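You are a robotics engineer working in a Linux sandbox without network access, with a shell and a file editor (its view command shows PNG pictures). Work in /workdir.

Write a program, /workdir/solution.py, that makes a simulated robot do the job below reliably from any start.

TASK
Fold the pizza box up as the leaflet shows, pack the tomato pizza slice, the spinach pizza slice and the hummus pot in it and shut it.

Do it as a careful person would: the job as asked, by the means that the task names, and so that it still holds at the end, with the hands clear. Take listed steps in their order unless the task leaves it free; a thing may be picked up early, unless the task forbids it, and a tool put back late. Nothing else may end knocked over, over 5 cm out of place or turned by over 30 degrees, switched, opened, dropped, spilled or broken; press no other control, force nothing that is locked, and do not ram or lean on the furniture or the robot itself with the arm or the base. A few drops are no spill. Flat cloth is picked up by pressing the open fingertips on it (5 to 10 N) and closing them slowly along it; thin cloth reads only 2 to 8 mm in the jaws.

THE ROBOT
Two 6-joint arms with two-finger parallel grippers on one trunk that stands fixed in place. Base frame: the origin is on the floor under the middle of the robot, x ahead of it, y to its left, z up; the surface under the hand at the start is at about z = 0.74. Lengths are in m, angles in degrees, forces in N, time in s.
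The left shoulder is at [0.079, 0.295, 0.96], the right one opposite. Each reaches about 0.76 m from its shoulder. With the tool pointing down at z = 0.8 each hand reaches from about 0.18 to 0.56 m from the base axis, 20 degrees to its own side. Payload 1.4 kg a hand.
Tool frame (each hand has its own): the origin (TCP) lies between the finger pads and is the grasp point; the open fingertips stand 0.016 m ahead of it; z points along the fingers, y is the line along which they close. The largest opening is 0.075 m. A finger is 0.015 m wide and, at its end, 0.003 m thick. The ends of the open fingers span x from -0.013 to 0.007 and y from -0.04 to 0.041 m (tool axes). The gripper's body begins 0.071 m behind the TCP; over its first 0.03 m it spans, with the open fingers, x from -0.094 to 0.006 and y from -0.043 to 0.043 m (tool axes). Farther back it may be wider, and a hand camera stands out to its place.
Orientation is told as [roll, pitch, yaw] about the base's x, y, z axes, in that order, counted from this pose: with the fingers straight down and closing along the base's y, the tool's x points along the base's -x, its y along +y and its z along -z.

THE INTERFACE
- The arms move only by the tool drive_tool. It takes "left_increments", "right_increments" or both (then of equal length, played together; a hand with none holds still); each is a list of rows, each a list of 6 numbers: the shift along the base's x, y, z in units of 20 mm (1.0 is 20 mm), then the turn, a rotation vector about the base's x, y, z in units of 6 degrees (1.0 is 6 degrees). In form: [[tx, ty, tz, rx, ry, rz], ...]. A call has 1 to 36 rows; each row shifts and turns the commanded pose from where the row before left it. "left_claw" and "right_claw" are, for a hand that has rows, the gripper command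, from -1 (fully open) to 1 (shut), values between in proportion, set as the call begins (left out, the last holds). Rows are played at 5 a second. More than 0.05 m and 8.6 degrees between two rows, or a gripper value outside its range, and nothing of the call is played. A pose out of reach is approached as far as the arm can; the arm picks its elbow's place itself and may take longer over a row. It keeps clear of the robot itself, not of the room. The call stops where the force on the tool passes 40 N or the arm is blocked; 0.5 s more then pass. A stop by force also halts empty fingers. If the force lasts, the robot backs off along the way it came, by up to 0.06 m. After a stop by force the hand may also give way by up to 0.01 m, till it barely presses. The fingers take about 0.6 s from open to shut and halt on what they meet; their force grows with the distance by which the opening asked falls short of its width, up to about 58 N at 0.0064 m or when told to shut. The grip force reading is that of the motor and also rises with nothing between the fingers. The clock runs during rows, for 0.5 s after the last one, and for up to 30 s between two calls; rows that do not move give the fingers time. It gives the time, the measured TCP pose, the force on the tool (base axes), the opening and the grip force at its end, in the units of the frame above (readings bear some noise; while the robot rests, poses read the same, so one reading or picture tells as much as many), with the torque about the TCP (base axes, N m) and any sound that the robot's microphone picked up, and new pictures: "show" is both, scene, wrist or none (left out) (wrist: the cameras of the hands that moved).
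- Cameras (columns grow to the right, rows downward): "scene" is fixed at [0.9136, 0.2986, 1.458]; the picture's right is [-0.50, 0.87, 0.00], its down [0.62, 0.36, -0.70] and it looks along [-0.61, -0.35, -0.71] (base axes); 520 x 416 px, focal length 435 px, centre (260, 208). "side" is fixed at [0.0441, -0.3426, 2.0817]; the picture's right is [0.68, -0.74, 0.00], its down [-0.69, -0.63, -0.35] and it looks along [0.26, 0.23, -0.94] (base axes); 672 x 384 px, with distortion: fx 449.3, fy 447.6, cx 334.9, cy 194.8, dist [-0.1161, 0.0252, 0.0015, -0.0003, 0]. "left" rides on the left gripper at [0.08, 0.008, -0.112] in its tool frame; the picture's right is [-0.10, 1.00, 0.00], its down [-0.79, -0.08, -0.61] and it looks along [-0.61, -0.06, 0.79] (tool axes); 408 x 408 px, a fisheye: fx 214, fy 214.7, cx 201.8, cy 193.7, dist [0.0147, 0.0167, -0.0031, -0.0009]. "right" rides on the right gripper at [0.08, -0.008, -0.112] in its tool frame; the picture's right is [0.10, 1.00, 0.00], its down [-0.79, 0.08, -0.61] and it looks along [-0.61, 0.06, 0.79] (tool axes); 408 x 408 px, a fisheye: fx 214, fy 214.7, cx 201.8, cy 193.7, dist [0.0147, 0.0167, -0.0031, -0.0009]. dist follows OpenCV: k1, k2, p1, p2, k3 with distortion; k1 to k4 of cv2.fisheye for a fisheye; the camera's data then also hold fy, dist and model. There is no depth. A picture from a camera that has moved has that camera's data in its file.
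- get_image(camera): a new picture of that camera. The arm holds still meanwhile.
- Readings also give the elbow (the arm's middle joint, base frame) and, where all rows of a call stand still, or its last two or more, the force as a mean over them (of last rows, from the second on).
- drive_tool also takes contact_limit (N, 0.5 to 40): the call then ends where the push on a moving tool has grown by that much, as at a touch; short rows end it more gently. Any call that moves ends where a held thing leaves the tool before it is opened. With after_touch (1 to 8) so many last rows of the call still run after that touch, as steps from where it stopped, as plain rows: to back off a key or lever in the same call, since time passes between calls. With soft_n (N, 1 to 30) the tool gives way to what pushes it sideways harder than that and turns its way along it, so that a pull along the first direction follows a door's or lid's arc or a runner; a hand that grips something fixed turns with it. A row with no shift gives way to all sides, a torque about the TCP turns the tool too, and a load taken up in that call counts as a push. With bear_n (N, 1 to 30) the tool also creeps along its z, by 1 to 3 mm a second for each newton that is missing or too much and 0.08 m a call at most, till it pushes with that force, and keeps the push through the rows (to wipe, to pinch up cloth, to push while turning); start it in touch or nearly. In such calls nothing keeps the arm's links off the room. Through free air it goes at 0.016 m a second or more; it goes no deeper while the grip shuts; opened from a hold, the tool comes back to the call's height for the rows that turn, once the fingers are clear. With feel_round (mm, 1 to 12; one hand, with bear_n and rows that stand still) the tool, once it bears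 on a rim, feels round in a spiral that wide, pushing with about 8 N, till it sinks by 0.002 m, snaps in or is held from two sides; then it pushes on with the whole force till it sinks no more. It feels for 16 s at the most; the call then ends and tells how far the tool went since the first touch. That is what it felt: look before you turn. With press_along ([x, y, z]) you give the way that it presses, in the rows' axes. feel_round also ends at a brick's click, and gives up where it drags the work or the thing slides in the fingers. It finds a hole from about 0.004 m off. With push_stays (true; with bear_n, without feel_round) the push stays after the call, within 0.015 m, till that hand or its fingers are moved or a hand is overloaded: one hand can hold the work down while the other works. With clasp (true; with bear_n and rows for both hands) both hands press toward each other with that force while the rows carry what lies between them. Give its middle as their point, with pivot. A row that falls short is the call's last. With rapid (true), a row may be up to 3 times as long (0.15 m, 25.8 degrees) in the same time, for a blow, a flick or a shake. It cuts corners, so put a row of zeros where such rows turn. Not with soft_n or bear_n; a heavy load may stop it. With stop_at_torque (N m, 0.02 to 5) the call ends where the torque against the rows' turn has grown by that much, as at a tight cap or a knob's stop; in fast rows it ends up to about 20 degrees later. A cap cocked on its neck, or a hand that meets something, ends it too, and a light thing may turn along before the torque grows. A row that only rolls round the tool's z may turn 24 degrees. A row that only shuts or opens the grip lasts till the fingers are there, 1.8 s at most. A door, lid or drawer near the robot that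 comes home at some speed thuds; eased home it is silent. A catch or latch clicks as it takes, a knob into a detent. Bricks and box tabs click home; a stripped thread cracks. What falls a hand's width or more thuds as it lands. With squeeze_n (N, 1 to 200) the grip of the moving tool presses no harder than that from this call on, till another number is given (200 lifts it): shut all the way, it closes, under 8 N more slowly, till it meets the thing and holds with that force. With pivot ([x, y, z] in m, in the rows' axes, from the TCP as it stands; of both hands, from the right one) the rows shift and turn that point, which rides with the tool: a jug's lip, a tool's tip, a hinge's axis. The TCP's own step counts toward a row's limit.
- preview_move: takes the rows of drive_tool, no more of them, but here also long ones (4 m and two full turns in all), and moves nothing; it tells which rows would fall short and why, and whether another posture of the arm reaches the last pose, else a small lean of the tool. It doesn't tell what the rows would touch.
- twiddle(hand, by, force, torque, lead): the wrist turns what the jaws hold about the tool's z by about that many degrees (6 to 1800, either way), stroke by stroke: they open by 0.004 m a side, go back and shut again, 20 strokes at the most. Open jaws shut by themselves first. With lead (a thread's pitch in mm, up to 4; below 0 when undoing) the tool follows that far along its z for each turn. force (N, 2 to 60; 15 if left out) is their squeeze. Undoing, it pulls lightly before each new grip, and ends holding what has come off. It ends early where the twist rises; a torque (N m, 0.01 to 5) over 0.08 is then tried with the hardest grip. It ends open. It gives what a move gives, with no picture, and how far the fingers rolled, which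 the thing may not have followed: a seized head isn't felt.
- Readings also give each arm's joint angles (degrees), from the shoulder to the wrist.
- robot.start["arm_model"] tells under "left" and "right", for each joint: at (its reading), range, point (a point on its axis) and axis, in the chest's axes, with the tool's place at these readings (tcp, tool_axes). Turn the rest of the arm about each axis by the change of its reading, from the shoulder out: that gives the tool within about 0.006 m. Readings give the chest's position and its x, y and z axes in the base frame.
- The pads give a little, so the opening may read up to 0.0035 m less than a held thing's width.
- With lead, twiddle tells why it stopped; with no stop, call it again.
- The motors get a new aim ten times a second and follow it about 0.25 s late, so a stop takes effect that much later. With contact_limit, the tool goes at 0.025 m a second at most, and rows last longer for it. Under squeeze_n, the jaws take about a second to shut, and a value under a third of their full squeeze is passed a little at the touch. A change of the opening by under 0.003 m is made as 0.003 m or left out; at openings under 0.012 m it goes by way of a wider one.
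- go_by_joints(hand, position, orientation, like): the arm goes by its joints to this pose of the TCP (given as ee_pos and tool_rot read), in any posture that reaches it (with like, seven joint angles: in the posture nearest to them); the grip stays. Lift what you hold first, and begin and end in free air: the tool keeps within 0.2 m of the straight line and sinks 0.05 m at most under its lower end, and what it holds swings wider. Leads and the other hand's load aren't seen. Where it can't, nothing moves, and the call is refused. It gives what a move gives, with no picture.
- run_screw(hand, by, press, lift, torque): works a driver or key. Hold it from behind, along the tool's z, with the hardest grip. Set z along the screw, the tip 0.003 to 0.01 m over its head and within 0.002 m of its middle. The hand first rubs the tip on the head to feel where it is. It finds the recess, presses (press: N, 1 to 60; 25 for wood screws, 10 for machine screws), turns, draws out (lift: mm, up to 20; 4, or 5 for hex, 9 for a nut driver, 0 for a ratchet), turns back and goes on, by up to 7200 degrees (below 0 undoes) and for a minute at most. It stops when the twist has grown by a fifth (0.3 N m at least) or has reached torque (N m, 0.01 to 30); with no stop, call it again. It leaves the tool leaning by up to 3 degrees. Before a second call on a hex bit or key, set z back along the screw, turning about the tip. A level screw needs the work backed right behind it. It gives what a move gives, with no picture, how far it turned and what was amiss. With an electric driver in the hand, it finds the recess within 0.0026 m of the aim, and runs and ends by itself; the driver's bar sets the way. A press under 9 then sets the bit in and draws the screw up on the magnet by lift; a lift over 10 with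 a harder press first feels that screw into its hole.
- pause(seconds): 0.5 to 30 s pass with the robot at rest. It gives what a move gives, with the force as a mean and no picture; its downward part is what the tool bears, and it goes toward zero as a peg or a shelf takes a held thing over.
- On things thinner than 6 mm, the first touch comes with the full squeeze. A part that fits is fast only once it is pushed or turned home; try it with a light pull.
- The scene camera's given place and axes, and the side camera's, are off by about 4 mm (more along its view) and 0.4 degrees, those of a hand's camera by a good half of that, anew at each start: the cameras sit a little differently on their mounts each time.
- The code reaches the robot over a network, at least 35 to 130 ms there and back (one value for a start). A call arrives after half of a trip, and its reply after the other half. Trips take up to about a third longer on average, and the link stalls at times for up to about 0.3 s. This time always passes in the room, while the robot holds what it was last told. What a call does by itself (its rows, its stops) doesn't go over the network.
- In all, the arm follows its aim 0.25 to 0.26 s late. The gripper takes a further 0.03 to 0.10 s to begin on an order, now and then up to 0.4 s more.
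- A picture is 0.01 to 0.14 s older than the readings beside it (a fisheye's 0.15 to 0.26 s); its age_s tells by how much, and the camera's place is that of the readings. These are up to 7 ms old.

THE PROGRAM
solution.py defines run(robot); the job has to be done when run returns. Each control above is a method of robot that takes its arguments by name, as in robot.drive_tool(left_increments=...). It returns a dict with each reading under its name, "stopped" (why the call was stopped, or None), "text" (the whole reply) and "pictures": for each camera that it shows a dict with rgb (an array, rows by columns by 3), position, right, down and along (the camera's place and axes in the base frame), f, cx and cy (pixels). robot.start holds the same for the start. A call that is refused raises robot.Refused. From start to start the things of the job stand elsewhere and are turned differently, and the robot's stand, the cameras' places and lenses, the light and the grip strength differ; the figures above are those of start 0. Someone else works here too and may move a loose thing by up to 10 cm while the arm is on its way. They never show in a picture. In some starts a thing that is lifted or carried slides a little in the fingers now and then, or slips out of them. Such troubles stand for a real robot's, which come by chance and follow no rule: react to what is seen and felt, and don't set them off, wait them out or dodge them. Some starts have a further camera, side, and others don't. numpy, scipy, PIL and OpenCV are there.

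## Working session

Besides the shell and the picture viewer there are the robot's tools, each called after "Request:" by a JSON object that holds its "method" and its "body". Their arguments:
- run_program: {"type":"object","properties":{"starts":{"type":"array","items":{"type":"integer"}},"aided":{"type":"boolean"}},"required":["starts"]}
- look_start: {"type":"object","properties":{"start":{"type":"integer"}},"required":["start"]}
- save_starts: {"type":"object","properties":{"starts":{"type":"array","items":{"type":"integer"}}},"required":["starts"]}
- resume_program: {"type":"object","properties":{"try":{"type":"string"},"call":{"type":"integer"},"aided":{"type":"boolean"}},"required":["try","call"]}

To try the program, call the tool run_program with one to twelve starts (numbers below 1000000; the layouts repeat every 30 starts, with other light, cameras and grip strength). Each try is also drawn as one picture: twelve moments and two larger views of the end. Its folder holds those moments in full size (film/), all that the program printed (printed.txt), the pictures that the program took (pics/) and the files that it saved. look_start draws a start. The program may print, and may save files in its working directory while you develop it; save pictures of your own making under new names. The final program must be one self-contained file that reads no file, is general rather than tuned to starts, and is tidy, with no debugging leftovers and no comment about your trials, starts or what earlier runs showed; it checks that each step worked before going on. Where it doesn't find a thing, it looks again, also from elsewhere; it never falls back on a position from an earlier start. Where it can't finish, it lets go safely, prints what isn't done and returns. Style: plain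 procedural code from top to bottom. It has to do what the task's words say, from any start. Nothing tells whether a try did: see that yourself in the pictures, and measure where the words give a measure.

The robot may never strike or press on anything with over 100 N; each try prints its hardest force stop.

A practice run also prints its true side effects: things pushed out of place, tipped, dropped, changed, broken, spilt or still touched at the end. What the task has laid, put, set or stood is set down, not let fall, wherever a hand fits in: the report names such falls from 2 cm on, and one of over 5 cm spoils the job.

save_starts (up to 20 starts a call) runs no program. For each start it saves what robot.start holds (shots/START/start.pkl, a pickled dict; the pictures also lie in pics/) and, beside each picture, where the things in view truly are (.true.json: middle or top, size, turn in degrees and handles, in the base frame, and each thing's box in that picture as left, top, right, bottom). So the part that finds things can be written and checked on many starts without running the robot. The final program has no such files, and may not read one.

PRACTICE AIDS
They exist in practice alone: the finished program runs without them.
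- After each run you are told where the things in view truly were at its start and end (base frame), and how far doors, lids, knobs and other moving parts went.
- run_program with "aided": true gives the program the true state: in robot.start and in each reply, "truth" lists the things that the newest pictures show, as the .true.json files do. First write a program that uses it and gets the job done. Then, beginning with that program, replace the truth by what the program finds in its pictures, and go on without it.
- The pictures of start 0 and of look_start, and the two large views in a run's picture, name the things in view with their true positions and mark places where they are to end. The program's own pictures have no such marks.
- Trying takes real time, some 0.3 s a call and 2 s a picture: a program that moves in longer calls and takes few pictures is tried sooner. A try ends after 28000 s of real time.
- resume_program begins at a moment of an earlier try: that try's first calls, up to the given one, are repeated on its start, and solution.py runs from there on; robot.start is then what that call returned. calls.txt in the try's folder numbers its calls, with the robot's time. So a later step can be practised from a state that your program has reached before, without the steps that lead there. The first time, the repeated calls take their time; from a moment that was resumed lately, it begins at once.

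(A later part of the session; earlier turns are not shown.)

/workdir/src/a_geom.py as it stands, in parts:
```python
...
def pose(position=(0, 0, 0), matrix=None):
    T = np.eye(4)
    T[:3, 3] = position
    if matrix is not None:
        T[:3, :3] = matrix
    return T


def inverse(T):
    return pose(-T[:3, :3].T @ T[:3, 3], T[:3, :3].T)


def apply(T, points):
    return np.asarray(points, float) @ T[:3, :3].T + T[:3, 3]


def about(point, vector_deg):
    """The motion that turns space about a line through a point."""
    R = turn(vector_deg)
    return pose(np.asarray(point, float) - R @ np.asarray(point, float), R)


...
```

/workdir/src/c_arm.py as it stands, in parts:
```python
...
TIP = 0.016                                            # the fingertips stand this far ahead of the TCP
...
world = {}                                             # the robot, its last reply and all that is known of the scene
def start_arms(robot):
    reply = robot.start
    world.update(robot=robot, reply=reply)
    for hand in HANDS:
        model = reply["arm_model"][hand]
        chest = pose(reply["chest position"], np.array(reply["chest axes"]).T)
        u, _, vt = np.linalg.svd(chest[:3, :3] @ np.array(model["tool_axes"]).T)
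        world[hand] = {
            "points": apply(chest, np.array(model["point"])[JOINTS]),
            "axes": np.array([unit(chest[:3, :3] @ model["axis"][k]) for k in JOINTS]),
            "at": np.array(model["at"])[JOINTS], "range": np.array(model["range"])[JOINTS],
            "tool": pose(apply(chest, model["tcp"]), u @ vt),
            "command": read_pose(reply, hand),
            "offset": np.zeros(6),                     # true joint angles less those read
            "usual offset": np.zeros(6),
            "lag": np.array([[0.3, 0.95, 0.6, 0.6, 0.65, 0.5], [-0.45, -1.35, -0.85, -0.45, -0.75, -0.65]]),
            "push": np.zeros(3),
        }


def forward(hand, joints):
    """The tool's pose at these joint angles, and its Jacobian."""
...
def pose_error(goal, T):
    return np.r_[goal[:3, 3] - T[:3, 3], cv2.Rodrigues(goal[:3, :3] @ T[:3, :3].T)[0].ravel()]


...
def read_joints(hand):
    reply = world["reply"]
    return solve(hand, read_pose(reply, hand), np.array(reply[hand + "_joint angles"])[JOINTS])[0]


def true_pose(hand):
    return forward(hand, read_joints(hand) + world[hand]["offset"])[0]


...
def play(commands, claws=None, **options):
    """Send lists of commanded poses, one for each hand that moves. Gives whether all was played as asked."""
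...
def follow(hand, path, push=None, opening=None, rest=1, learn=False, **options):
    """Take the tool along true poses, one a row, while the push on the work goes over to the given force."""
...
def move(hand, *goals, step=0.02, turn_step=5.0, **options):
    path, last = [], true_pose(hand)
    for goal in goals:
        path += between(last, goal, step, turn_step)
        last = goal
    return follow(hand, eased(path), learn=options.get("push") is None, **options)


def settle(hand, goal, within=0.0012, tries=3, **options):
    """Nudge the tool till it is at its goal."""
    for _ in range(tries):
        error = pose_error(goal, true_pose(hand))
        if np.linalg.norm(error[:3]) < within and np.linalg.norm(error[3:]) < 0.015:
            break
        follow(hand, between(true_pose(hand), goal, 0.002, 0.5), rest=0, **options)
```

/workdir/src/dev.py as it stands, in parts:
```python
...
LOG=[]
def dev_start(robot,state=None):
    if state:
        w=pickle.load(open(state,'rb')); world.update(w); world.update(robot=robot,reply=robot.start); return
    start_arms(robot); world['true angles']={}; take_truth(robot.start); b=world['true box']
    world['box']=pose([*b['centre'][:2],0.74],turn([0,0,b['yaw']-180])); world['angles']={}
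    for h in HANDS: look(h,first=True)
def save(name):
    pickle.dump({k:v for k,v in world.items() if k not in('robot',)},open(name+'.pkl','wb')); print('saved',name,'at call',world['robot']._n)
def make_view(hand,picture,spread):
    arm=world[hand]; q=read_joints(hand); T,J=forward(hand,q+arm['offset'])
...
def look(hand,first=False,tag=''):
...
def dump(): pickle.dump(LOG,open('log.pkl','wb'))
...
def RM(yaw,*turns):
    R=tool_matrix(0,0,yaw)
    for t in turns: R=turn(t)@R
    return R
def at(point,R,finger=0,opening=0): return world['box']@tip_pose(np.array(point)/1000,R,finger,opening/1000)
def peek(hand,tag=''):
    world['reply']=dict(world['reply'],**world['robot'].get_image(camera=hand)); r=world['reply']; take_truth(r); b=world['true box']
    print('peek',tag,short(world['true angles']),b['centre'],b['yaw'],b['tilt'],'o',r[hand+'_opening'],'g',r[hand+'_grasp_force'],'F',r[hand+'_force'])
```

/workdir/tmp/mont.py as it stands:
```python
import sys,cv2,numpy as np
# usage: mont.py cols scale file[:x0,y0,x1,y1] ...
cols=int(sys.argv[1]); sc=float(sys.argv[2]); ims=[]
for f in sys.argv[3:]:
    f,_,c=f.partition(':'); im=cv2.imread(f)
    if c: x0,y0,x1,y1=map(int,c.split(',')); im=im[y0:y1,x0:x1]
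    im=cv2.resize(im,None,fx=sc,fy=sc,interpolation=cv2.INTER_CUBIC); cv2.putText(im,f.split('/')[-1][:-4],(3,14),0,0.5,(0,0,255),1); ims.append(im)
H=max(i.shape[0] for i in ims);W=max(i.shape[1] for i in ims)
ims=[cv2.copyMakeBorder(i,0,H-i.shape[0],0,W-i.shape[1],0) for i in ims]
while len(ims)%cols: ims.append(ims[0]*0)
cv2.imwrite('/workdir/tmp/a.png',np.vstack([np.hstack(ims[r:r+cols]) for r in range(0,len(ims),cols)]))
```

View /workdir/tmp/a.png

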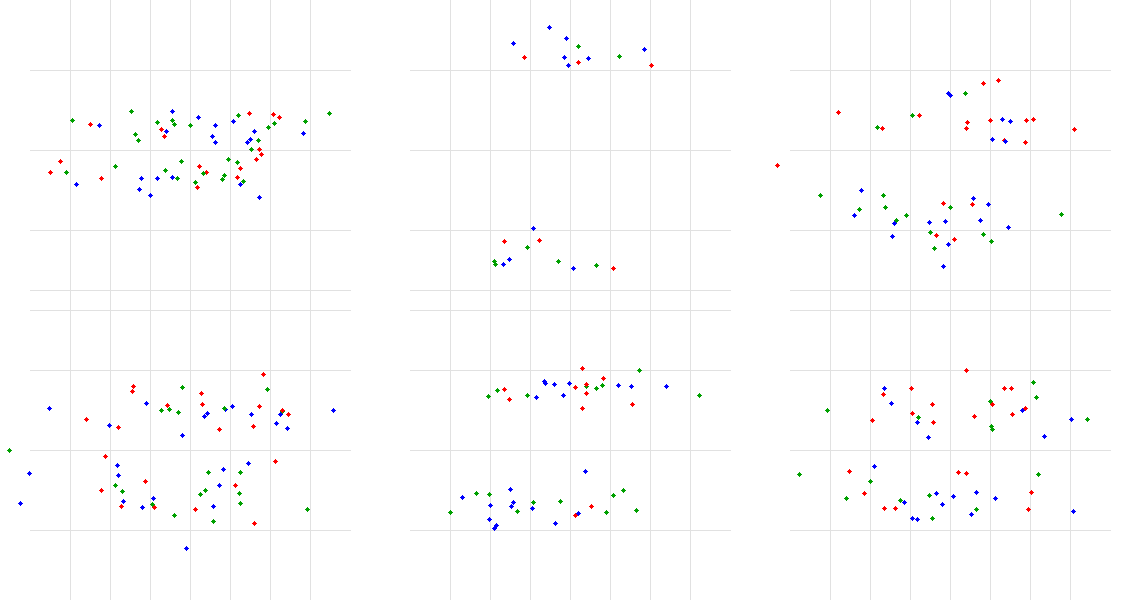

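```bash
cd /workdir; cat > tmp/lag4.py <<'E'
import pickle,numpy as np,re,json
np.set_printoptions(suppress=True,linewidth=200,precision=2)
L=pickle.load(open('runs/011_start0/log.pkl','rb'))
q1=np.array([l['q1'] for l in L]);q0=np.array([l['q0'] for l in L]);a1=np.array([l['a1'] for l in L]);n=np.array([l['n'] for l in L]);rest=np.array([l['rest'] for l in L])
r1=np.array([json.loads(re.search(r'right_joint angles: (.*)',l['text']).group(1)) for l in L])[:,[0,1,3,4,5,6]]
print('pose-joints minus read joints',(a1-r1).mean(0),(a1-r1).std(0), (a1-r1)[:110].std(0))
r0=np.roll(r1,1,0); ok=np.ones(len(L),bool); ok[[0,110]]=False
mv=r1-r0; lag=q1-r1; x=q1-r0
for j in range(6):
    for s in (1,-1):
        m=(s*mv[:,j]>0.25)&ok
        A=np.c_[np.ones(len(L)),np.arange(len(L))>=110,np.abs(mv[:,j]),np.abs(mv[:,j])/n,rest]
        c,*_=np.linalg.lstsq(A[m],lag[m,j],rcond=None); r=lag[m,j]-A[m]@c
        print(j,s,m.sum(),c,'sd %.2f -> %.2f'%(lag[m,j].std(),r.std()))
    m=(np.abs(q1-q0)[:,j]==0)&ok
    print('   still: move sd',mv[m,j].std().round(3))
for i in range(20,45): print(q1[i,2].round(2),r1[i,2],a1[i,2].round(2),'|',q1[i,3].round(2),r1[i,3],a1[i,3].round(2))
E
python3 tmp/lag4.py
```

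```text
pose-joints minus read joints [ 0.02  0.06 -0.08  0.02  0.    0.01] [0.04 0.05 0.07 0.06 0.04 0.05] [0.03 0.05 0.07 0.06 0.04 0.04]
0 1 63 [ 0.28  0.11 -0.03  0.05  0.02] sd 0.15 -> 0.14
0 -1 63 [-0.33 -0.05 -0.07  0.15  0.  ] sd 0.13 -> 0.11
   still: move sd 0.079
1 1 24 [ 1.3  -0.32  0.03 -0.06 -0.05] sd 0.24 -> 0.17
1 -1 27 [-1.23  0.28 -0.04  0.05  0.01] sd 0.23 -> 0.17
   still: move sd 0.122
2 1 40 [ 0.43 -0.06 -0.03 -0.04 -0.05] sd 0.21 -> 0.20
2 -1 55 [-1.02  0.01  0.04  0.06 -0.01] sd 0.22 -> 0.21
   still: move sd 0.155
3 1 58 [ 0.52  0.07 -0.02  0.11 -0.01] sd 0.20 -> 0.19
3 -1 58 [-0.56  0.14 -0.   -0.09  0.06] sd 0.23 -> 0.20
   still: move sd 0.234
4 1 45 [ 0.72  0.07  0.13 -0.02 -0.05] sd 0.15 -> 0.12
4 -1 45 [-0.71 -0.22 -0.04  0.    0.04] sd 0.16 -> 0.11
   still: move sd 0.103
5 1 54 [ 0.48 -0.13 -0.05  0.21 -0.04] sd 0.23 -> 0.20
5 -1 50 [-0.62  0.   -0.08  0.13  0.02] sd 0.18 -> 0.18
   still: move sd 0.139
88.78 89.5 89.39 | 55.43 56.0 56.01
86.58 87.6 87.46 | 57.63 57.1 57.15
86.58 87.3 87.14 | 55.43 56.0 56.1
85.58 86.5 86.4 | 54.73 55.4 55.43
86.58 86.5 86.44 | 55.13 55.3 55.29
87.28 87.1 87.0 | 55.13 55.2 55.24
89.48 88.9 88.77 | 57.33 57.0 57.0
89.48 88.9 88.84 | 56.93 57.0 57.02
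87.28 88.3 88.32 | 56.93 56.9 56.89
85.78 86.5 86.53 | 56.93 56.9 56.84
86.48 86.6 86.48 | 56.23 56.8 56.76
84.28 84.7 84.48 | 55.53 56.4 56.45
86.48 86.2 86.01 | 55.53 55.9 55.97
84.98 85.6 85.56 | 54.53 55.0 55.09
85.18 85.7 85.59 | 55.53 55.1 55.1
87.38 87.1 87.12 | 57.73 57.3 57.29
86.38 87.1 87.0 | 57.73 57.5 57.43
87.08 87.1 86.96 | 56.73 57.3 57.39
87.48 87.1 87.03 | 54.53 55.4 55.42
87.48 87.1 86.91 | 53.53 54.6 54.76
88.48 88.1 88.05 | 55.73 55.2 55.16
90.68 90.3 90.32 | 55.53 55.4 55.34
89.98 90.3 90.17 | 56.23 55.7 55.73
87.78 88.9 88.9 | 55.83 55.7 55.72
89.28 89.0 88.83 | 55.13 55.6 55.64
```

```bash
cd /workdir; python3 - <<'E'
s=open('src/c_arm.py').read()
i=s.index('def settle(')
s=s[:i]+'''def settle(hand, goal, within=0.0012, tries=4):
    """Nudge the tool till it is at its goal; a joint that has hardly any way to go is left where it is."""
    arm = world[hand]
    weight = np.array([1000, 1000, 700, 60, 60, 40.0])
    middle, half = arm["lag"].mean(0), (arm["lag"][0] - arm["lag"][1]) / 2
    for _ in range(tries):
        joints = read_joints(hand)
        T, J = forward(hand, joints + arm["offset"])
        error = pose_error(goal, T) * weight
        if np.linalg.norm(error[:3]) < within * 1000 and np.linalg.norm(error[3:]) < 1.5:
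            break
        used = np.ones(6, bool)
        for _ in range(6):
            step = np.zeros(6)
            step[used] = np.degrees(np.linalg.lstsq(J[:, used] * weight[:, None], error, rcond=0.002)[0])
            size = np.where(used, np.abs(step), np.inf)
            if size.min() > 0.2 or used.sum() == 2:
                break
            used[size.argmin()] = False
        aims = [joints + middle + f * step + g * half * np.sign(step) for f, g in ((0, 0.6), (0.6, 0.9), (1, 0.95))]
        play({hand: [forward(hand, q)[0] for q in aims]})
'''
s=s.replace('[[0.3, 0.95, 0.6, 0.6, 0.65, 0.5], [-0.45, -1.35, -0.85, -0.45, -0.75, -0.65]]','[[0.33, 1.05, 0.45, 0.55, 0.75, 0.45], [-0.37, -1.15, -0.9, -0.47, -0.8, -0.6]]')
open('src/c_arm.py','w').write(s)
E
cat > solution.py <<'E'
import sys; sys.path.insert(0,'/workdir/src')
from dev import *
def err(h,G): print('   err',(world['box'][:3,:3].T@pose_error(G,true_pose(h))[:3]*1000).round(1))
def run(robot):
    dev_start(robot,'/workdir/runs/008_start0/s1.pkl')
    h='right'; sq,pr=14,18
    R=RM(90,[0,2,0])
    G=lambda z: at([89,0,z],R,1,75)
    move(h,G(10),step=0.01,opening=0.075,squeeze_n=200); look(h); err(h,G(10)); settle(h,G(10)); err(h,G(10))
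    move(h,G(3),step=0.003,push=[0,0,0]); err(h,G(3))
    follow(h,[G(3)]*4,push=[0,0,-pr],rest=2); look(h,tag='down')
    play({h:[world[h]['command']]*8},{h:0.0},squeeze_n=sq); look(h,tag='closed')
    save('closed')
    T0=true_pose(h); o=world['reply'][h+'_opening']; piv=apply(T0,[0,o/2,TIP]); ax=-world['box'][:3,1]
    P=lambda a: about(piv,ax*a)@T0
    for a0 in range(0,48,8):
        follow(h,[P(a0+a) for a in (2,4,6,8)],push=[0,0,-pr]); peek(h,tag=f'roll {a0+8}')
        if world['reply'][h+'_opening']<0.03: break
    robot.get_image(camera='scene')
    save('rolled')
    follow(h,[true_pose(h)]*3,push=[0,0,0],opening=0.075,squeeze_n=200); peek(h,'open')
    move(h,pose([0,0,0.04])@true_pose(h),G(50)); look(h)
    save('end')
    dump()
E
```

```text
(no output)
```

Request:
{"method": "resume_program", "body": {"try": "runs/008_start0", "call": 9, "aided": true}}

```text
start 0: the program ran to its end; ended at 49 s after 28 calls; force stops 0; side effects: none; picture: runs/012_start0/film.png
truly, at the start (base frame, m): pizza box middle [0.342, -0.09, 0.741], turned 169.0 degrees; tomato pizza slice middle [0.26, 0.268, 0.748], turned 170.0 degrees; pizza box inside top [0.342, -0.092, 0.743], turned 169.0 degrees; spinach pizza slice middle [0.411, 0.136, 0.748], turned -100.0 degrees; hummus pot middle [0.58, 0.241, 0.75], turned 59.0 degrees; pan support middle [0.359, 0.294, 0.781], turned 90.0 degrees; pan support middle [0.403, 0.294, 0.781], turned 90.0 degrees; pan support middle [0.447, 0.294, 0.781], turned 90.0 degrees; pizza box right side middle [0.228, -0.068, 0.741], turned to 0.0 degrees (shut 90.0, open 0.0); drying block middle [0.425, 0.308, 0.752], turned -90.0 degrees; pizza box right front ear middle [0.249, 0.037, 0.741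], turned to -0.0 degrees (shut 90.0, open 0.0); pan support middle [0.491, 0.294, 0.781], turned 90.0 degrees; pizza box right back ear middle [0.208, -0.172, 0.741], turned to 0.0 degrees (shut 90.0, open 0.0); pizza box front wall middle [0.363, 0.014, 0.741], turned to -0.0 degrees (shut 90.0, open 0.0); pizza box back wall middle [0.322, -0.195, 0.741], turned to -0.0 degrees (shut 90.0, open 0.0); pizza box wall top middle [0.368, 0.041, 0.741], turned to -0.0 degrees (shut 90.0, open 0.0)
truly, at the end (base frame, m): pizza box middle [0.357, -0.093, 0.741], turned 169.0 degrees; tomato pizza slice middle [0.26, 0.268, 0.748], turned 170.0 degrees; pizza box inside top [0.356, -0.094, 0.743], turned 169.0 degrees; spinach pizza slice middle [0.411, 0.136, 0.748], turned -100.0 degrees; hummus pot middle [0.58, 0.241, 0.75], turned 59.0 degrees; pizza box left side middle [0.469, -0.115, 0.749], turned to 16.9 degrees (shut 90.0, open 0.0); pizza box left back ear middle [0.449, -0.219, 0.749], turned to 0.1 degrees (shut 90.0, open 0.0); pizza box left front ear middle [0.49, -0.01, 0.749], turned to 0.0 degrees (shut 90.0, open 0.0); pizza box back wall middle [0.336, -0.197, 0.741], turned to -0.0 degrees (shut 90.0, open 0.0); pizza box front wall middle [0.377, 0.011, 0.742], turned to 0.0 degrees (shut 90.0, open 0.0); pizza box wall top middle [0.383, 0.039, 0.742], turned to -0.0 degrees (shut 90.0, open 0.0); leaflet middle [0.678, -0.1, 0.873], turned -85.0 degrees; pan support middle [0.359, 0.294, 0.781], turned 90.0 degrees; pizza box left lid wing middle [0.419, -0.32, 0.742], turned to 0.0 degrees (shut 90.0, open 0.0); pizza box inner wall middle [0.388, 0.066, 0.742], turned to -0.0 degrees (shut 90.0, open 0.0); pan support middle [0.403, 0.294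, 0.781], turned 90.0 degrees
truly, parts that move: pizza box right side turns from 90 (shut) to 0 (open) degrees: 0 at the start, 0 to 0 on the way, -0 at the end; pizza box right front ear turns from 90 (shut) to 0 (open) degrees: -0 at the start, -0 to -0 on the way, -0 at the end; pizza box right back ear turns from 90 (shut) to 0 (open) degrees: 0 at the start, 0 to 0 on the way, 0 at the end; pizza box front wall turns from 90 (shut) to 0 (open) degrees: -0 at the start, -0 to -0 on the way, 0 at the end; pizza box back wall turns from 90 (shut) to 0 (open) degrees: -0 at the start, -0 to 0.2 on the way, -0 at the end; pizza box wall top turns from 90 (shut) to 0 (open) degrees: -0 at the start, -0 to -0 on the way, -0 at the end; pizza box left side turns from 90 (shut) to 0 (open) degrees: 0 at the start, 0 to 49.7 on the way, 16.9 at the end; pizza box left back ear turns from 90 (shut) to 0 (open) degrees: 0 at the start, 0 to 0.1 on the way, 0.1 at the end
look  right 99 / 124 corr [-1.7  1.   0.6] tips [[147.8, -1.9, 0.9], [73.6, -2.3, 7.3]] {} [0.342, -0.09, 0.741] 169.0 0 F [-12.9, -2.1, 8.5] g 0.0
   err [15.   1.8  4.6]
   err [-1.   1.2  5. ]
   err [ 0.1  0.4 -0.8]
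look down right 94 / 115 corr [ 2.2 -2.4  2.2] tips [[164.8, -1.6, 0.3], [90.1, -1.7, 3.4]] {} [0.343, -0.091, 0.741] 169.0 0 F [-6.8, -2.4, 25.5] g 0.1
look closed right 89 / 104 corr [-0.1 -0.4  0.1] tips [[139.7, -1.6, 0.6], [90.9, -1.5, 3.4]] {} [0.352, -0.093, 0.741] 169.0 0 F [-1.8, -0.3, 26.3] g 14.4
saved closed at call 12
peek roll 8 {'far side': 6.8} [0.352, -0.093, 0.741] 169.0 0 o 0.0488 g 13.2 F [2.9, 1.4, 24.6]
peek roll 16 {'far side': 15.2} [0.352, -0.093, 0.741] 169.0 0 o 0.0484 g 11.7 F [1.5, 1.4, 26.1]
peek roll 24 {'far side': 23.8} [0.352, -0.093, 0.741] 169.0 0 o 0.048 g 9.6 F [1.5, 1.6, 27.0]
peek roll 32 {'far side': 31.8} [0.352, -0.093, 0.741] 169.0 0 o 0.0447 g 9.8 F [-1.5, 0.2, 27.8]
peek roll 40 {'far side': 40.2} [0.353, -0.093, 0.741] 169.0 0 o 0.0447 g 10.1 F [-4.2, 0.6, 28.2]
peek roll 48 {'far side': 49.7} [0.353, -0.093, 0.741] 169.0 0 o 0.0445 g 9.3 F [-10.0, 1.5, 33.3]
saved rolled at call 25
peek open {'far side': 16.9} [0.354, -0.093, 0.741] 169.0 0 o 0.074 g 0.1 F [-5.1, 1.5, 14.2]
look  right 120 / 152 corr [-0.   1.1 -3.2] tips [[159.2, -6.6, 25.2], [84.8, -6.9, 27.7]] {'far side': 16.9} [0.357, -0.093, 0.741] 169.0 0 F [-11.5, -5.6, 1.3] g 0.1
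saved end at call 29
```

```bash
cd /workdir; ls runs/012_start0/pics | grep png | tr '\n' ' '; cat runs/012_start0/calls.txt | cut -c1-150 | tail -22; python3 tmp/mont.py 3 0.9 $(ls runs/012_start0/pics/*.png | tail -6)
```

```text
014_right.png 023_right.png 026_right.png 028_right.png 030_right.png 033_right.png 035_right.png 037_right.png 040_right.png 041_scene.png 043_right.png 046_right.png 16 22.2 s drive_tool
17 24.2 s drive_tool
18 24.3 s get_image
19 31.4 s drive_tool
20 31.4 s get_image
21 33.3 s drive_tool
22 33.4 s get_image
23 35.2 s drive_tool
24 35.3 s get_image
25 37.1 s drive_tool
26 37.1 s get_image
27 39.5 s drive_tool
28 39.5 s get_image
29 41.3 s drive_tool
30 41.4 s get_image
31 43.2 s drive_tool
32 43.3 s get_image
33 43.4 s get_image
34 45.0 s drive_tool
35 45.1 s get_image
36 49.3 s drive_tool
37 49.4 s get_image
```

View /workdir/tmp/a.png

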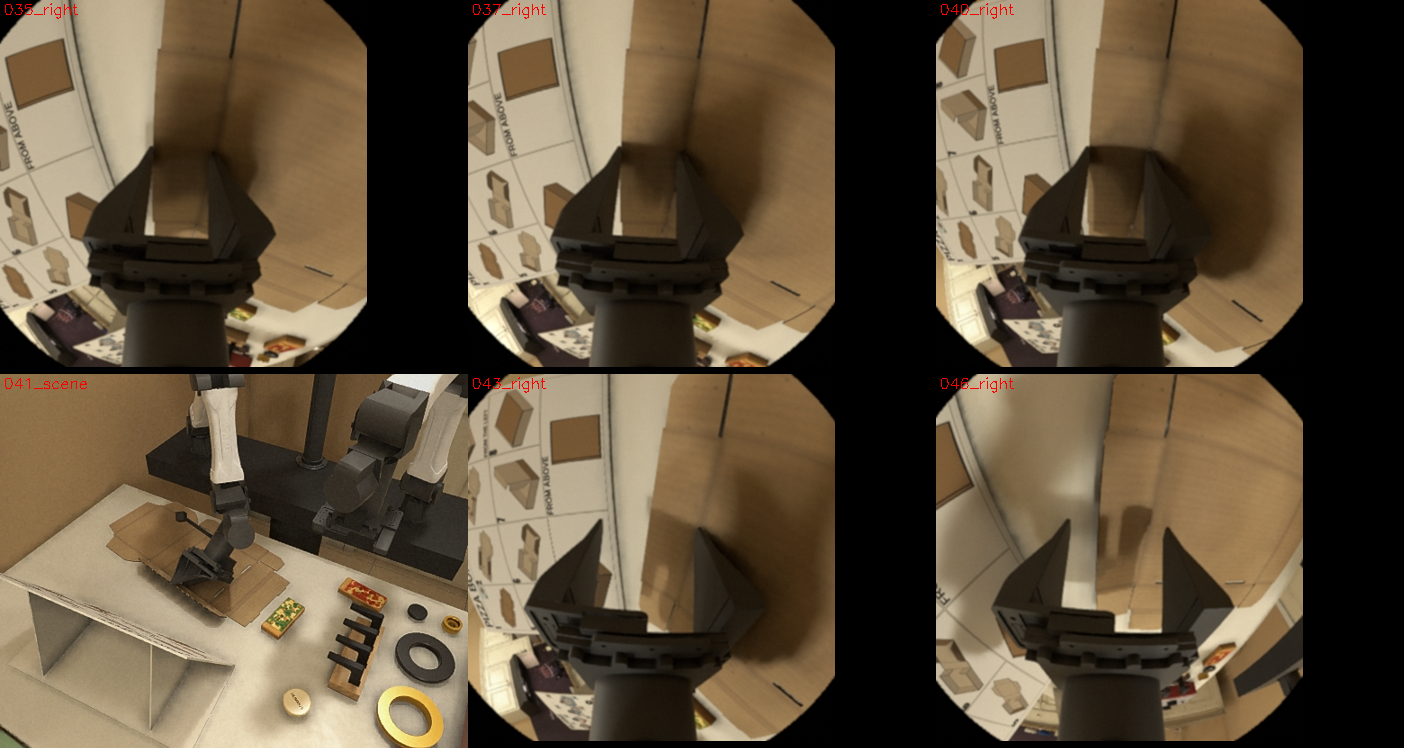

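```bash
cd /workdir; python3 - <<'E'
s=open('src/dev.py').read()
s=s.replace("def dev_start(robot,state=None):\n    if state:\n        w=pickle.load(open(state,'rb')); world.update(w); world.update(robot=robot,reply=robot.start); return\n",
"def dev_start(robot,state=None,call=None):\n    world['base']=0\n    if state:\n        w=pickle.load(open(state,'rb')); world.update(w); world.update(robot=robot,reply=robot.start); world['base']=(call or w['call']); return\n")
s=s.replace("def save(name):\n","def save(name):\n    world['call']=world['base']+world['robot']._n-1\n").replace("'at call',world['robot']._n)","'at call',world['call'])")
s+='''
def tp(point,R,local=(0,0,16)): return world['box']@pose(np.array(point)/1000-R@(np.array(local)/1000),R)
def err(h,G): print('   err',(world['box'][:3,:3].T@pose_error(G,true_pose(h))[:3]*1000).round(1))
def where(h,local=(0,0,16)): return (apply(inverse(world['box'])@true_pose(h),np.array(local)/1000)*1000).round(1)
'''
open('src/dev.py','w').write(s)
E
python3 - <<'E'
import pickle,sys,numpy as np
sys.path.insert(0,'/workdir/src')
from dev import *
class R: start=pickle.load(open('/workdir/shots/0/start.pkl','rb'))
start_arms(R)
a=world['right']; Ti=inverse(a['tool'])
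print(apply(Ti,a['points']).round(3)); print((a['axes']@a['tool'][:3,:3]).round(2)); print(a['range'], a['at'])
E
cat > solution.py <<'E'
import sys; sys.path.insert(0,'/workdir/src')
from dev import *
def run(robot):
    dev_start(robot,'/workdir/runs/012_start0/end.pkl',37)
    h='right'; o='left'
    R=RM(0,[0,25,0]); L=(7,0,16)
    move(h,pose([0,0,0.04])@true_pose(h),tp([160,-40,60],R,L),tp([160,-40,20],R,L),opening=0.0); look(h)
    H=lambda z: tp([20,95,z],RM(0))
    move(o,H(100),H(25)); look(o); move(o,H(3),step=0.005); follow(o,[H(3)]*4,push=[0,0,-15]); 
    move(h,tp([150,-40,4],R,L),step=0.005); look(h)
    save('ready')
    arc=lambda f,r=36: tp([91.5+r*np.cos(np.radians(f)),-40,1.3+r*np.sin(np.radians(f))],R,L)
    move(h,arc(6),step=0.003); peek(h,'6'); print(where(h,L))
    last=6
    for top,wait in ((30,0),(55,0),(75,0),(75,20),(90,0),(105,0),(120,0)):
        follow(h,[arc(f) for f in np.arange(last,top+1,3)]); peek(h,f'at {top}')
        if wait: robot.pause(seconds=wait)
        if top==105: robot.get_image(camera='scene')
        last=max(6,top-75)
        follow(h,[arc(f) for f in np.arange(top,last-1,-4)]); peek(h,f'back {last}')
    save('end')
    dump()
E
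```

```text
[[ 0.2  -0.23  0.06]
 [ 0.19 -0.22  0.02]
 [ 0.14 -0.17 -0.23]
 [-0.04  0.   -0.24]
 [-0.07  0.03 -0.17]
 [-0.04 -0.   -0.13]]
[[ 0.01  0.01 -1.  ]
 [ 0.68  0.73  0.01]
 [ 0.68  0.73  0.01]
 [ 0.68  0.73  0.01]
 [ 0.73 -0.68 -0.  ]
 [-0.    0.    1.  ]]
[[-148.  173.]
 [ -88.  118.]
 [   2.  175.]
 [ -88.   88.]
 [   2.  178.]
 [-118.  118.]] [43.59 15.28 86.72 78.04 89.29 42.82]
```

Request:
{"method": "resume_program", "body": {"try": "runs/012_start0", "call": 37, "aided": true}}

```text
start 0: the program ran to its end; ended at 104 s after 40 calls; force stops 0; side effects: pz box is still touched; pz box roll is still touched; picture: runs/013_start0/film.png
truly, at the start (base frame, m): pizza box middle [0.342, -0.09, 0.741], turned 169.0 degrees; tomato pizza slice middle [0.26, 0.268, 0.748], turned 170.0 degrees; pizza box inside top [0.342, -0.092, 0.743], turned 169.0 degrees; spinach pizza slice middle [0.411, 0.136, 0.748], turned -100.0 degrees; hummus pot middle [0.58, 0.241, 0.75], turned 59.0 degrees; pan support middle [0.359, 0.294, 0.781], turned 90.0 degrees; pan support middle [0.403, 0.294, 0.781], turned 90.0 degrees; pan support middle [0.447, 0.294, 0.781], turned 90.0 degrees; pizza box right side middle [0.228, -0.068, 0.741], turned to 0.0 degrees (shut 90.0, open 0.0); drying block middle [0.425, 0.308, 0.752], turned -90.0 degrees; pizza box right front ear middle [0.249, 0.037, 0.741], turned to -0.0 degrees (shut 90.0, open 0.0); pan support middle [0.491, 0.294, 0.781], turned 90.0 degrees; pizza box right back ear middle [0.208, -0.172, 0.741], turned to 0.0 degrees (shut 90.0, open 0.0); pizza box front wall middle [0.363, 0.014, 0.741], turned to -0.0 degrees (shut 90.0, open 0.0); pizza box back wall middle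 [0.322, -0.195, 0.741], turned to -0.0 degrees (shut 90.0, open 0.0); pizza box wall top middle [0.368, 0.041, 0.741], turned to -0.0 degrees (shut 90.0, open 0.0)
truly, at the end (base frame, m): pizza box middle [0.356, -0.093, 0.741], turned 169.0 degrees; tomato pizza slice middle [0.26, 0.268, 0.748], turned 170.0 degrees; pizza box inside top [0.356, -0.094, 0.743], turned 169.0 degrees; spinach pizza slice middle [0.411, 0.136, 0.748], turned -100.0 degrees; hummus pot middle [0.58, 0.241, 0.75], turned 59.0 degrees; pizza box front wall middle [0.377, 0.012, 0.741], turned to -0.0 degrees (shut 90.0, open 0.0); pizza box wall top middle [0.383, 0.039, 0.741], turned to -0.3 degrees (shut 90.0, open 0.0); pizza box left back ear middle [0.448, -0.219, 0.749], turned to 0.1 degrees (shut 90.0, open 0.0); pizza box left side middle [0.469, -0.115, 0.749], turned to 16.9 degrees (shut 90.0, open 0.0); pizza box inner wall middle [0.388, 0.066, 0.741], turned to 0.3 degrees (shut 90.0, open 0.0); pizza box left front ear middle [0.49, -0.01, 0.749], turned to 0.0 degrees (shut 90.0, open 0.0); pizza box back wall middle [0.336, -0.197, 0.742], turned to 0.0 degrees (shut 90.0, open 0.0); pizza box right front ear middle [0.264, 0.035, 0.742], turned to -0.0 degrees (shut 90.0, open 0.0); pizza box left lid wing middle [0.419, -0.32, 0.742], turned to 0.0 degrees (shut 90.0, open 0.0); pizza box right side middle [0.243, -0.07, 0.741], turned to 0.0 degrees (shut 90.0, open 0.0); pizza box lid middle [0.316, -0.296, 0.742], turned to -0.0 degrees (shut 90.0, open 0.0)
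truly, parts that move: pizza box right side turns from 90 (shut) to 0 (open) degrees: 0 at the start, 0 to 0 on the way, 0 at the end; pizza box right front ear turns from 90 (shut) to 0 (open) degrees: -0 at the start, -0 to -0 on the way, -0 at the end; pizza box right back ear turns from 90 (shut) to 0 (open) degrees: 0 at the start, 0 to 0 on the way, 0 at the end; pizza box front wall turns from 90 (shut) to 0 (open) degrees: -0 at the start, -0.2 to -0 on the way, -0 at the end; pizza box back wall turns from 90 (shut) to 0 (open) degrees: -0 at the start, -0 to 0.2 on the way, 0 at the end; pizza box wall top turns from 90 (shut) to 0 (open) degrees: -0 at the start, -0.3 to -0 on the way, -0.3 at the end; pizza box left side turns from 90 (shut) to 0 (open) degrees: 0 at the start, 0 to 49.7 on the way, 16.9 at the end; pizza box left back ear turns from 90 (shut) to 0 (open) degrees: 0 at the start, 0 to 0.1 on the way, 0.1 at the end
ts end (1 is at the shoulder); short by 0.024 m and 4.0 degrees)']
peek back 6 {'far side': 16.9, 'inner': 0.3} [0.356, -0.093, 0.741] 169.0 0 o 0.0 g 39.8 F [-5.5, -0.9, 2.1]
stopped: None ['right hand out of reach, approached as far as the arm can: row 2 (row 2: joint 4 at its end (1 is at the shoulder); short by 0.007 m and 3.0 degrees)']
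peek at 75 {'far side': 16.9, 'inner': 0.3} [0.356, -0.093, 0.741] 169.0 0 o 0.0 g 39.1 F [-8.0, -1.2, 2.1]
stopped: None ['right hand out of reach, approached as far as the arm can: row 2 (row 2: joint 4 at its end (1 is at the shoulder); short by 0.023 m and 2.0 degrees)']
peek back 6 {'top': -0.3, 'far side': 16.9, 'inner': 0.3} [0.356, -0.093, 0.741] 169.0 0 o 0.0 g 39.0 F [-2.3, -0.3, 1.4]
stopped: None ['right hand out of reach, approached as far as the arm can: row 2 (row 2: joint 4 at its end (1 is at the shoulder); short by 0.008 m and 2.0 degrees)']
peek at 90 {'top': -0.3, 'far side': 16.9, 'inner': 0.3} [0.356, -0.093, 0.741] 169.0 0 o 0.0 g 39.1 F [-1.2, -0.1, 2.1]
stopped: None ['right hand out of reach, approached as far as the arm can: row 2 (row 2: joint 4 at its end (1 is at the shoulder); short by 0.027 m and 1.0 degrees)']
peek back 15 {'top': -0.3, 'far side': 16.9, 'inner': 0.3} [0.356, -0.093, 0.741] 169.0 0 o 0.0 g 39.2 F [4.7, 0.7, 0.6]
stopped: None ['right hand out of reach, approached as far as the arm can: row 2 (row 2: joint 4 at its end (1 is at the shoulder); short by 0.008 m and 1.0 degrees)']
peek at 105 {'top': -0.3, 'far side': 16.9, 'inner': 0.3} [0.356, -0.093, 0.741] 169.0 0 o 0.0 g 40.2 F [2.0, 0.9, 1.9]
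stopped: None ['right hand out of reach, approached as far as the arm can: row 2 (row 2: joint 4 at its end (1 is at the shoulder); short by 0.029 m and 1.0 degrees)']
peek back 30 {'top': -0.3, 'far side': 16.9, 'inner': 0.3} [0.356, -0.093, 0.741] 169.0 0 o 0.0 g 39.3 F [1.6, -1.5, 0.8]
stopped: None ['right hand out of reach, approached as far as the arm can: row 2 (row 2: joint 4 at its end (1 is at the shoulder); short by 0.011 m and 1.0 degrees)']
peek at 120 {'top': -0.3, 'far side': 16.9, 'inner': 0.3} [0.356, -0.093, 0.741] 169.0 0 o 0.0 g 39.5 F [-7.1, -2.5, 1.5]
stopped: None ['right hand out of reach, approached as far as the arm can: row 2 (row 2: joint 4 at its end (1 is at the shoulder); short by 0.018 m and 1.0 degrees)']
peek back 45 {'top': -0.3, 'far side': 16.9, 'inner': 0.3} [0.356, -0.093, 0.741] 169.0 0 o 0.0 g 39.4 F [10.1, 0.8, -2.0]
saved end at call 77
```

```bash
cd /workdir; cat > solution.py <<'E'
import sys; sys.path.insert(0,'/workdir/src')
from dev import *
def run(robot):
    dev_start(robot,'/workdir/runs/012_start0/end.pkl',37)
    h='right'; o='left'
    R=RM(0,[0,3,0]); L=(7,0,16)
    move(h,pose([0,0,0.04])@true_pose(h),tp([160,-40,60],R,L),tp([155,-40,20],R,L),opening=0.0); look(h)
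    H=lambda z: tp([20,95,z],RM(0))
    move(o,H(100),H(25)); look(o); move(o,H(3),step=0.005); follow(o,[H(3)]*4,push=[0,0,-15]); 
    move(h,tp([145,-40,5],R,L),step=0.005); look(h)
    save('ready')
    B=world['box'][:3,:3]
    c,s=(lambda f:np.cos(np.radians(f))),(lambda f:np.sin(np.radians(f)))
    edge=lambda f: tp([91.5+49*c(f),-40,49*s(f)-9],R,L)
    move(h,edge(17),step=0.002); peek(h,'17'); print(where(h,L))
    fs=np.arange(17,62,3)
    follow(h,[edge(f) for f in fs],push=[B@[-4*c(f),0,-3*s(f)] for f in fs]); peek(h,'60'); print(where(h,L))
    world[h]['push']=np.zeros(3)
    arc=lambda f,r=40: tp([91.5+r*c(f),-40,1.3+r*s(f)],R,L)
    last=55
    for top,wait in ((75,0),(90,0),(90,20),(105,0),(120,0),(135,0)):
        follow(h,[arc(f) for f in np.arange(last,top+1,4)]); peek(h,f'at {top}')
        if wait: robot.pause(seconds=wait)
        if top==105: robot.get_image(camera='scene')
        last=max(15,top-70)
        follow(h,[arc(f) for f in np.arange(top,last-1,-5)]); peek(h,f'back {last}')
    save('end')
    dump()
E
```

```text
(no output)
```

Request:
{"method": "resume_program", "body": {"try": "runs/012_start0", "call": 37, "aided": true}}

```text
start 0: the program ran to its end; ended at 149 s after 38 calls; force stops 0; side effects: pz box is still touched; pz box roll is still touched; pz box inner is still touched; pz box left side is still touched; picture: runs/014_start0/film.png
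truly, at the start (base frame, m): pizza box middle [0.342, -0.09, 0.741], turned 169.0 degrees; tomato pizza slice middle [0.26, 0.268, 0.748], turned 170.0 degrees; pizza box inside top [0.342, -0.092, 0.743], turned 169.0 degrees; spinach pizza slice middle [0.411, 0.136, 0.748], turned -100.0 degrees; hummus pot middle [0.58, 0.241, 0.75], turned 59.0 degrees; pan support middle [0.359, 0.294, 0.781], turned 90.0 degrees; pan support middle [0.403, 0.294, 0.781], turned 90.0 degrees; pan support middle [0.447, 0.294, 0.781], turned 90.0 degrees; pizza box right side middle [0.228, -0.068, 0.741], turned to 0.0 degrees (shut 90.0, open 0.0); drying block middle [0.425, 0.308, 0.752], turned -90.0 degrees; pizza box right front ear middle [0.249, 0.037, 0.741], turned to -0.0 degrees (shut 90.0, open 0.0); pan support middle [0.491, 0.294, 0.781], turned 90.0 degrees; pizza box right back ear middle [0.208, -0.172, 0.741], turned to 0.0 degrees (shut 90.0, open 0.0); pizza box front wall middle [0.363, 0.014, 0.741], turned to -0.0 degrees (shut 90.0, open 0.0); pizza box back wall middle [0.322, -0.195, 0.741], turned to -0.0 degrees (shut 90.0, open 0.0); pizza box wall top middle [0.368, 0.041, 0.741], turned to -0.0 degrees (shut 90.0, open 0.0)
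truly, at the end (base frame, m): pizza box middle [0.348, -0.088, 0.741], turned 166.0 degrees; tomato pizza slice middle [0.26, 0.268, 0.748], turned 170.0 degrees; pizza box inside top [0.348, -0.09, 0.743], turned 166.0 degrees; spinach pizza slice middle [0.411, 0.136, 0.748], turned -100.0 degrees; hummus pot middle [0.58, 0.241, 0.75], turned 59.0 degrees; pizza box front wall middle [0.374, 0.015, 0.741], turned to 0.0 degrees (shut 90.0, open 0.0); pizza box wall top middle [0.381, 0.042, 0.741], turned to -0.1 degrees (shut 90.0, open 0.0); pizza box left side middle [0.457, -0.116, 0.754], turned to 30.4 degrees (shut 90.0, open 0.0); pizza box inner wall middle [0.387, 0.068, 0.742], turned to 0.2 degrees (shut 90.0, open 0.0); pizza box left back ear middle [0.431, -0.218, 0.754], turned to 0.1 degrees (shut 90.0, open 0.0); pizza box left front ear middle [0.483, -0.012, 0.754], turned to 0.0 degrees (shut 90.0, open 0.0); pizza box right front ear middle [0.262, 0.044, 0.742], turned to 0.0 degrees (shut 90.0, open 0.0); pizza box back wall middle [0.322, -0.191, 0.742], turned to 0.0 degrees (shut 90.0, open 0.0); pizza box right side middle [0.235, -0.06, 0.742], turned to 0.0 degrees (shut 90.0, open 0.0); pizza box left lid wing middle [0.399, -0.318, 0.742], turned to 0.0 degrees (shut 90.0, open 0.0); leaflet middle [0.678, -0.1, 0.873], turned -85.0 degrees
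truly, parts that move: pizza box right side turns from 90 (shut) to 0 (open) degrees: 0 at the start, 0 to 0 on the way, 0 at the end; pizza box right front ear turns from 90 (shut) to 0 (open) degrees: -0 at the start, -0 to -0 on the way, 0 at the end; pizza box right back ear turns from 90 (shut) to 0 (open) degrees: 0 at the start, 0 to 0 on the way, 0 at the end; pizza box front wall turns from 90 (shut) to 0 (open) degrees: -0 at the start, -0 to -0 on the way, 0 at the end; pizza box back wall turns from 90 (shut) to 0 (open) degrees: -0 at the start, -0 to -0 on the way, 0 at the end; pizza box wall top turns from 90 (shut) to 0 (open) degrees: -0 at the start, -0.1 to -0 on the way, -0.1 at the end; pizza box left side turns from 90 (shut) to 0 (open) degrees: 16.9 at the start, 16.9 to 44 on the way, 30.4 at the end; pizza box left back ear turns from 90 (shut) to 0 (open) degrees: 0.1 at the start, 0.1 to 0.1 on the way, 0.1 at the end
look  right 60 / 94 corr [ 0.3 -0.5 -0.3] tips [[157.6, -48.3, 1.0], [157.6, -48.3, 1.0]] {'far side': 16.9} [0.357, -0.093, 0.741] 169.0 0 F [3.4, 0.7, 0.0] g 39.4
look  left 109 / 142 corr [ 1.9  3.6 -4.1] tips [[20.9, 60.9, 24.2], [21.1, 135.9, 24.3]] {'far side': 16.9} [0.357, -0.093, 0.741] 169.0 0 F [-0.5, 0.5, 2.9] g 0.1
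look  right 62 / 93 corr [-0.3 -0.5  0.9] tips [[159.3, -47.2, 1.1], [159.3, -47.2, 1.1]] {'far side': 16.9} [0.356, -0.093, 0.741] 169.0 0 F [11.1, 1.1, 3.8] g 39.2
saved ready at call 45
peek 17 {'far side': 16.9} [0.356, -0.093, 0.741] 169.0 0 o 0.0 g 39.5 F [11.7, 1.1, 3.8]
[151.5 -46.7   1.2]
peek 60 {'far side': 20.9} [0.356, -0.092, 0.741] 168.0 0 o 0.0 g 39.2 F [13.3, 0.1, -1.7]
[133.  -47.1   5.4]
peek at 75 {'far side': 35.9} [0.356, -0.092, 0.741] 168.0 0 o 0.0 g 39.5 F [13.2, -0.1, -1.6]
peek back 15 {'far side': 18.1} [0.356, -0.092, 0.741] 168.0 0 o 0.0 g 39.6 F [-11.3, -2.8, 4.7]
peek at 90 {'far side': 41.9} [0.355, -0.092, 0.741] 168.0 0 o 0.0 g 39.5 F [13.2, -0.5, -2.3]
peek back 20 {'far side': 19.0} [0.355, -0.092, 0.741] 168.0 0 o 0.0 g 39.8 F [-11.3, -2.3, 3.2]
peek at 90 {'far side': 41.9} [0.355, -0.092, 0.741] 168.0 0 o 0.0 g 39.8 F [13.9, -0.4, -1.2]
peek back 20 {'far side': 18.4} [0.355, -0.092, 0.741] 168.0 0 o 0.0 g 39.8 F [-11.3, -2.5, 3.3]
peek at 105 {'far side': 44.0} [0.353, -0.091, 0.741] 168.0 0 o 0.0 g 39.4 F [13.8, -1.0, -0.4]
peek back 35 {'far side': 21.3} [0.353, -0.091, 0.741] 168.0 0 o 0.0 g 39.3 F [-10.5, -3.1, 1.9]
peek at 120 {'far side': 42.0} [0.352, -0.09, 0.741] 167.0 0 o 0.0 g 39.7 F [14.1, -2.0, 0.0]
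peek back 50 {'far side': 27.3} [0.351, -0.09, 0.741] 167.0 0 o 0.0 g 39.0 F [-10.9, -2.1, 0.5]
peek at 135 {'far side': 33.7} [0.348, -0.088, 0.741] 166.0 0 o 0.0 g 39.3 F [11.9, -3.0, 0.5]
peek back 65 {'far side': 30.4} [0.348, -0.088, 0.741] 166.0 0 o 0.0 g 39.9 F [-9.4, -3.2, 0.8]
saved end at call 75
```

```bash
cd /workdir; cat > solution.py <<'E'
import sys; sys.path.insert(0,'/workdir/src')
from dev import *
c,s=(lambda f:np.cos(np.radians(f))),(lambda f:np.sin(np.radians(f)))
def run(robot):
    dev_start(robot)
    h='right'; o='left'; sq,pr=14,18
    R=RM(90,[0,2,0])
    G=lambda z: at([89,0,z],R,1,75)
    move(h,G(120),G(60)); look(h)
    move(h,G(10),step=0.01); look(h); err(h,G(10)); settle(h,G(10)); err(h,G(10))
    save('hover')
    move(h,G(3),step=0.003,push=[0,0,0]); err(h,G(3))
    follow(h,[G(3)]*4,push=[0,0,-pr],rest=2)
    play({h:[world[h]['command']]*8},{h:0.0},squeeze_n=sq); look(h,tag='closed')
    T0=true_pose(h); w=world['reply'][h+'_opening']; piv=apply(T0,[0,w/2,TIP]); ax=-world['box'][:3,1]
    P=lambda a: about(piv,ax*a)@T0
    follow(h,[P(a) for a in range(2,49,2)],push=[0,0,-pr]); peek(h,tag=f'rolled')
    follow(h,[true_pose(h)]*3,push=[0,0,0],opening=0.075,squeeze_n=200); peek(h,'open')
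    R=RM(0,[0,3,0]); L=(7,0,16)
    move(h,pose([0,0,0.05])@true_pose(h),tp([160,-40,60],R,L),tp([155,-40,20],R,L),opening=0.0); look(h)
    H=lambda z: tp([20,95,z],RM(0))
    move(o,H(100),H(25)); look(o); move(o,H(3),step=0.005); follow(o,[H(3)]*4,push=[0,0,-15]); 
    move(h,tp([145,-40,5],R,L),step=0.005); look(h)
    save('ready')
    B=world['box'][:3,:3]
    edge=lambda f: tp([91.5+49*c(f),-40,49*s(f)-9],R,L)
    move(h,edge(17),step=0.002); peek(h,'17'); print(where(h,L))
    fs=np.arange(17,62,3)
    follow(h,[edge(f) for f in fs],push=[B@[-4*c(f),0,-3*s(f)] for f in fs]); peek(h,'60'); print(where(h,L))
    world[h]['push']=np.zeros(3)
    arc=lambda f,r=40: tp([91.5+r*c(f),-40,1.3+r*s(f)],R,L)
    last=55
    for top,wait in ((75,0),(90,0),(90,20),(105,0),(120,0),(135,0)):
        follow(h,[arc(f) for f in np.arange(last,top+1,4)]); peek(h,f'at {top}')
        if wait: robot.pause(seconds=wait)
        if top==105: robot.get_image(camera='scene')
        last=max(15,top-70)
        follow(h,[arc(f) for f in np.arange(top,last-1,-5)]); peek(h,f'back {last}')
    save('end')
    dump()
E
```

```text
(no output)
```

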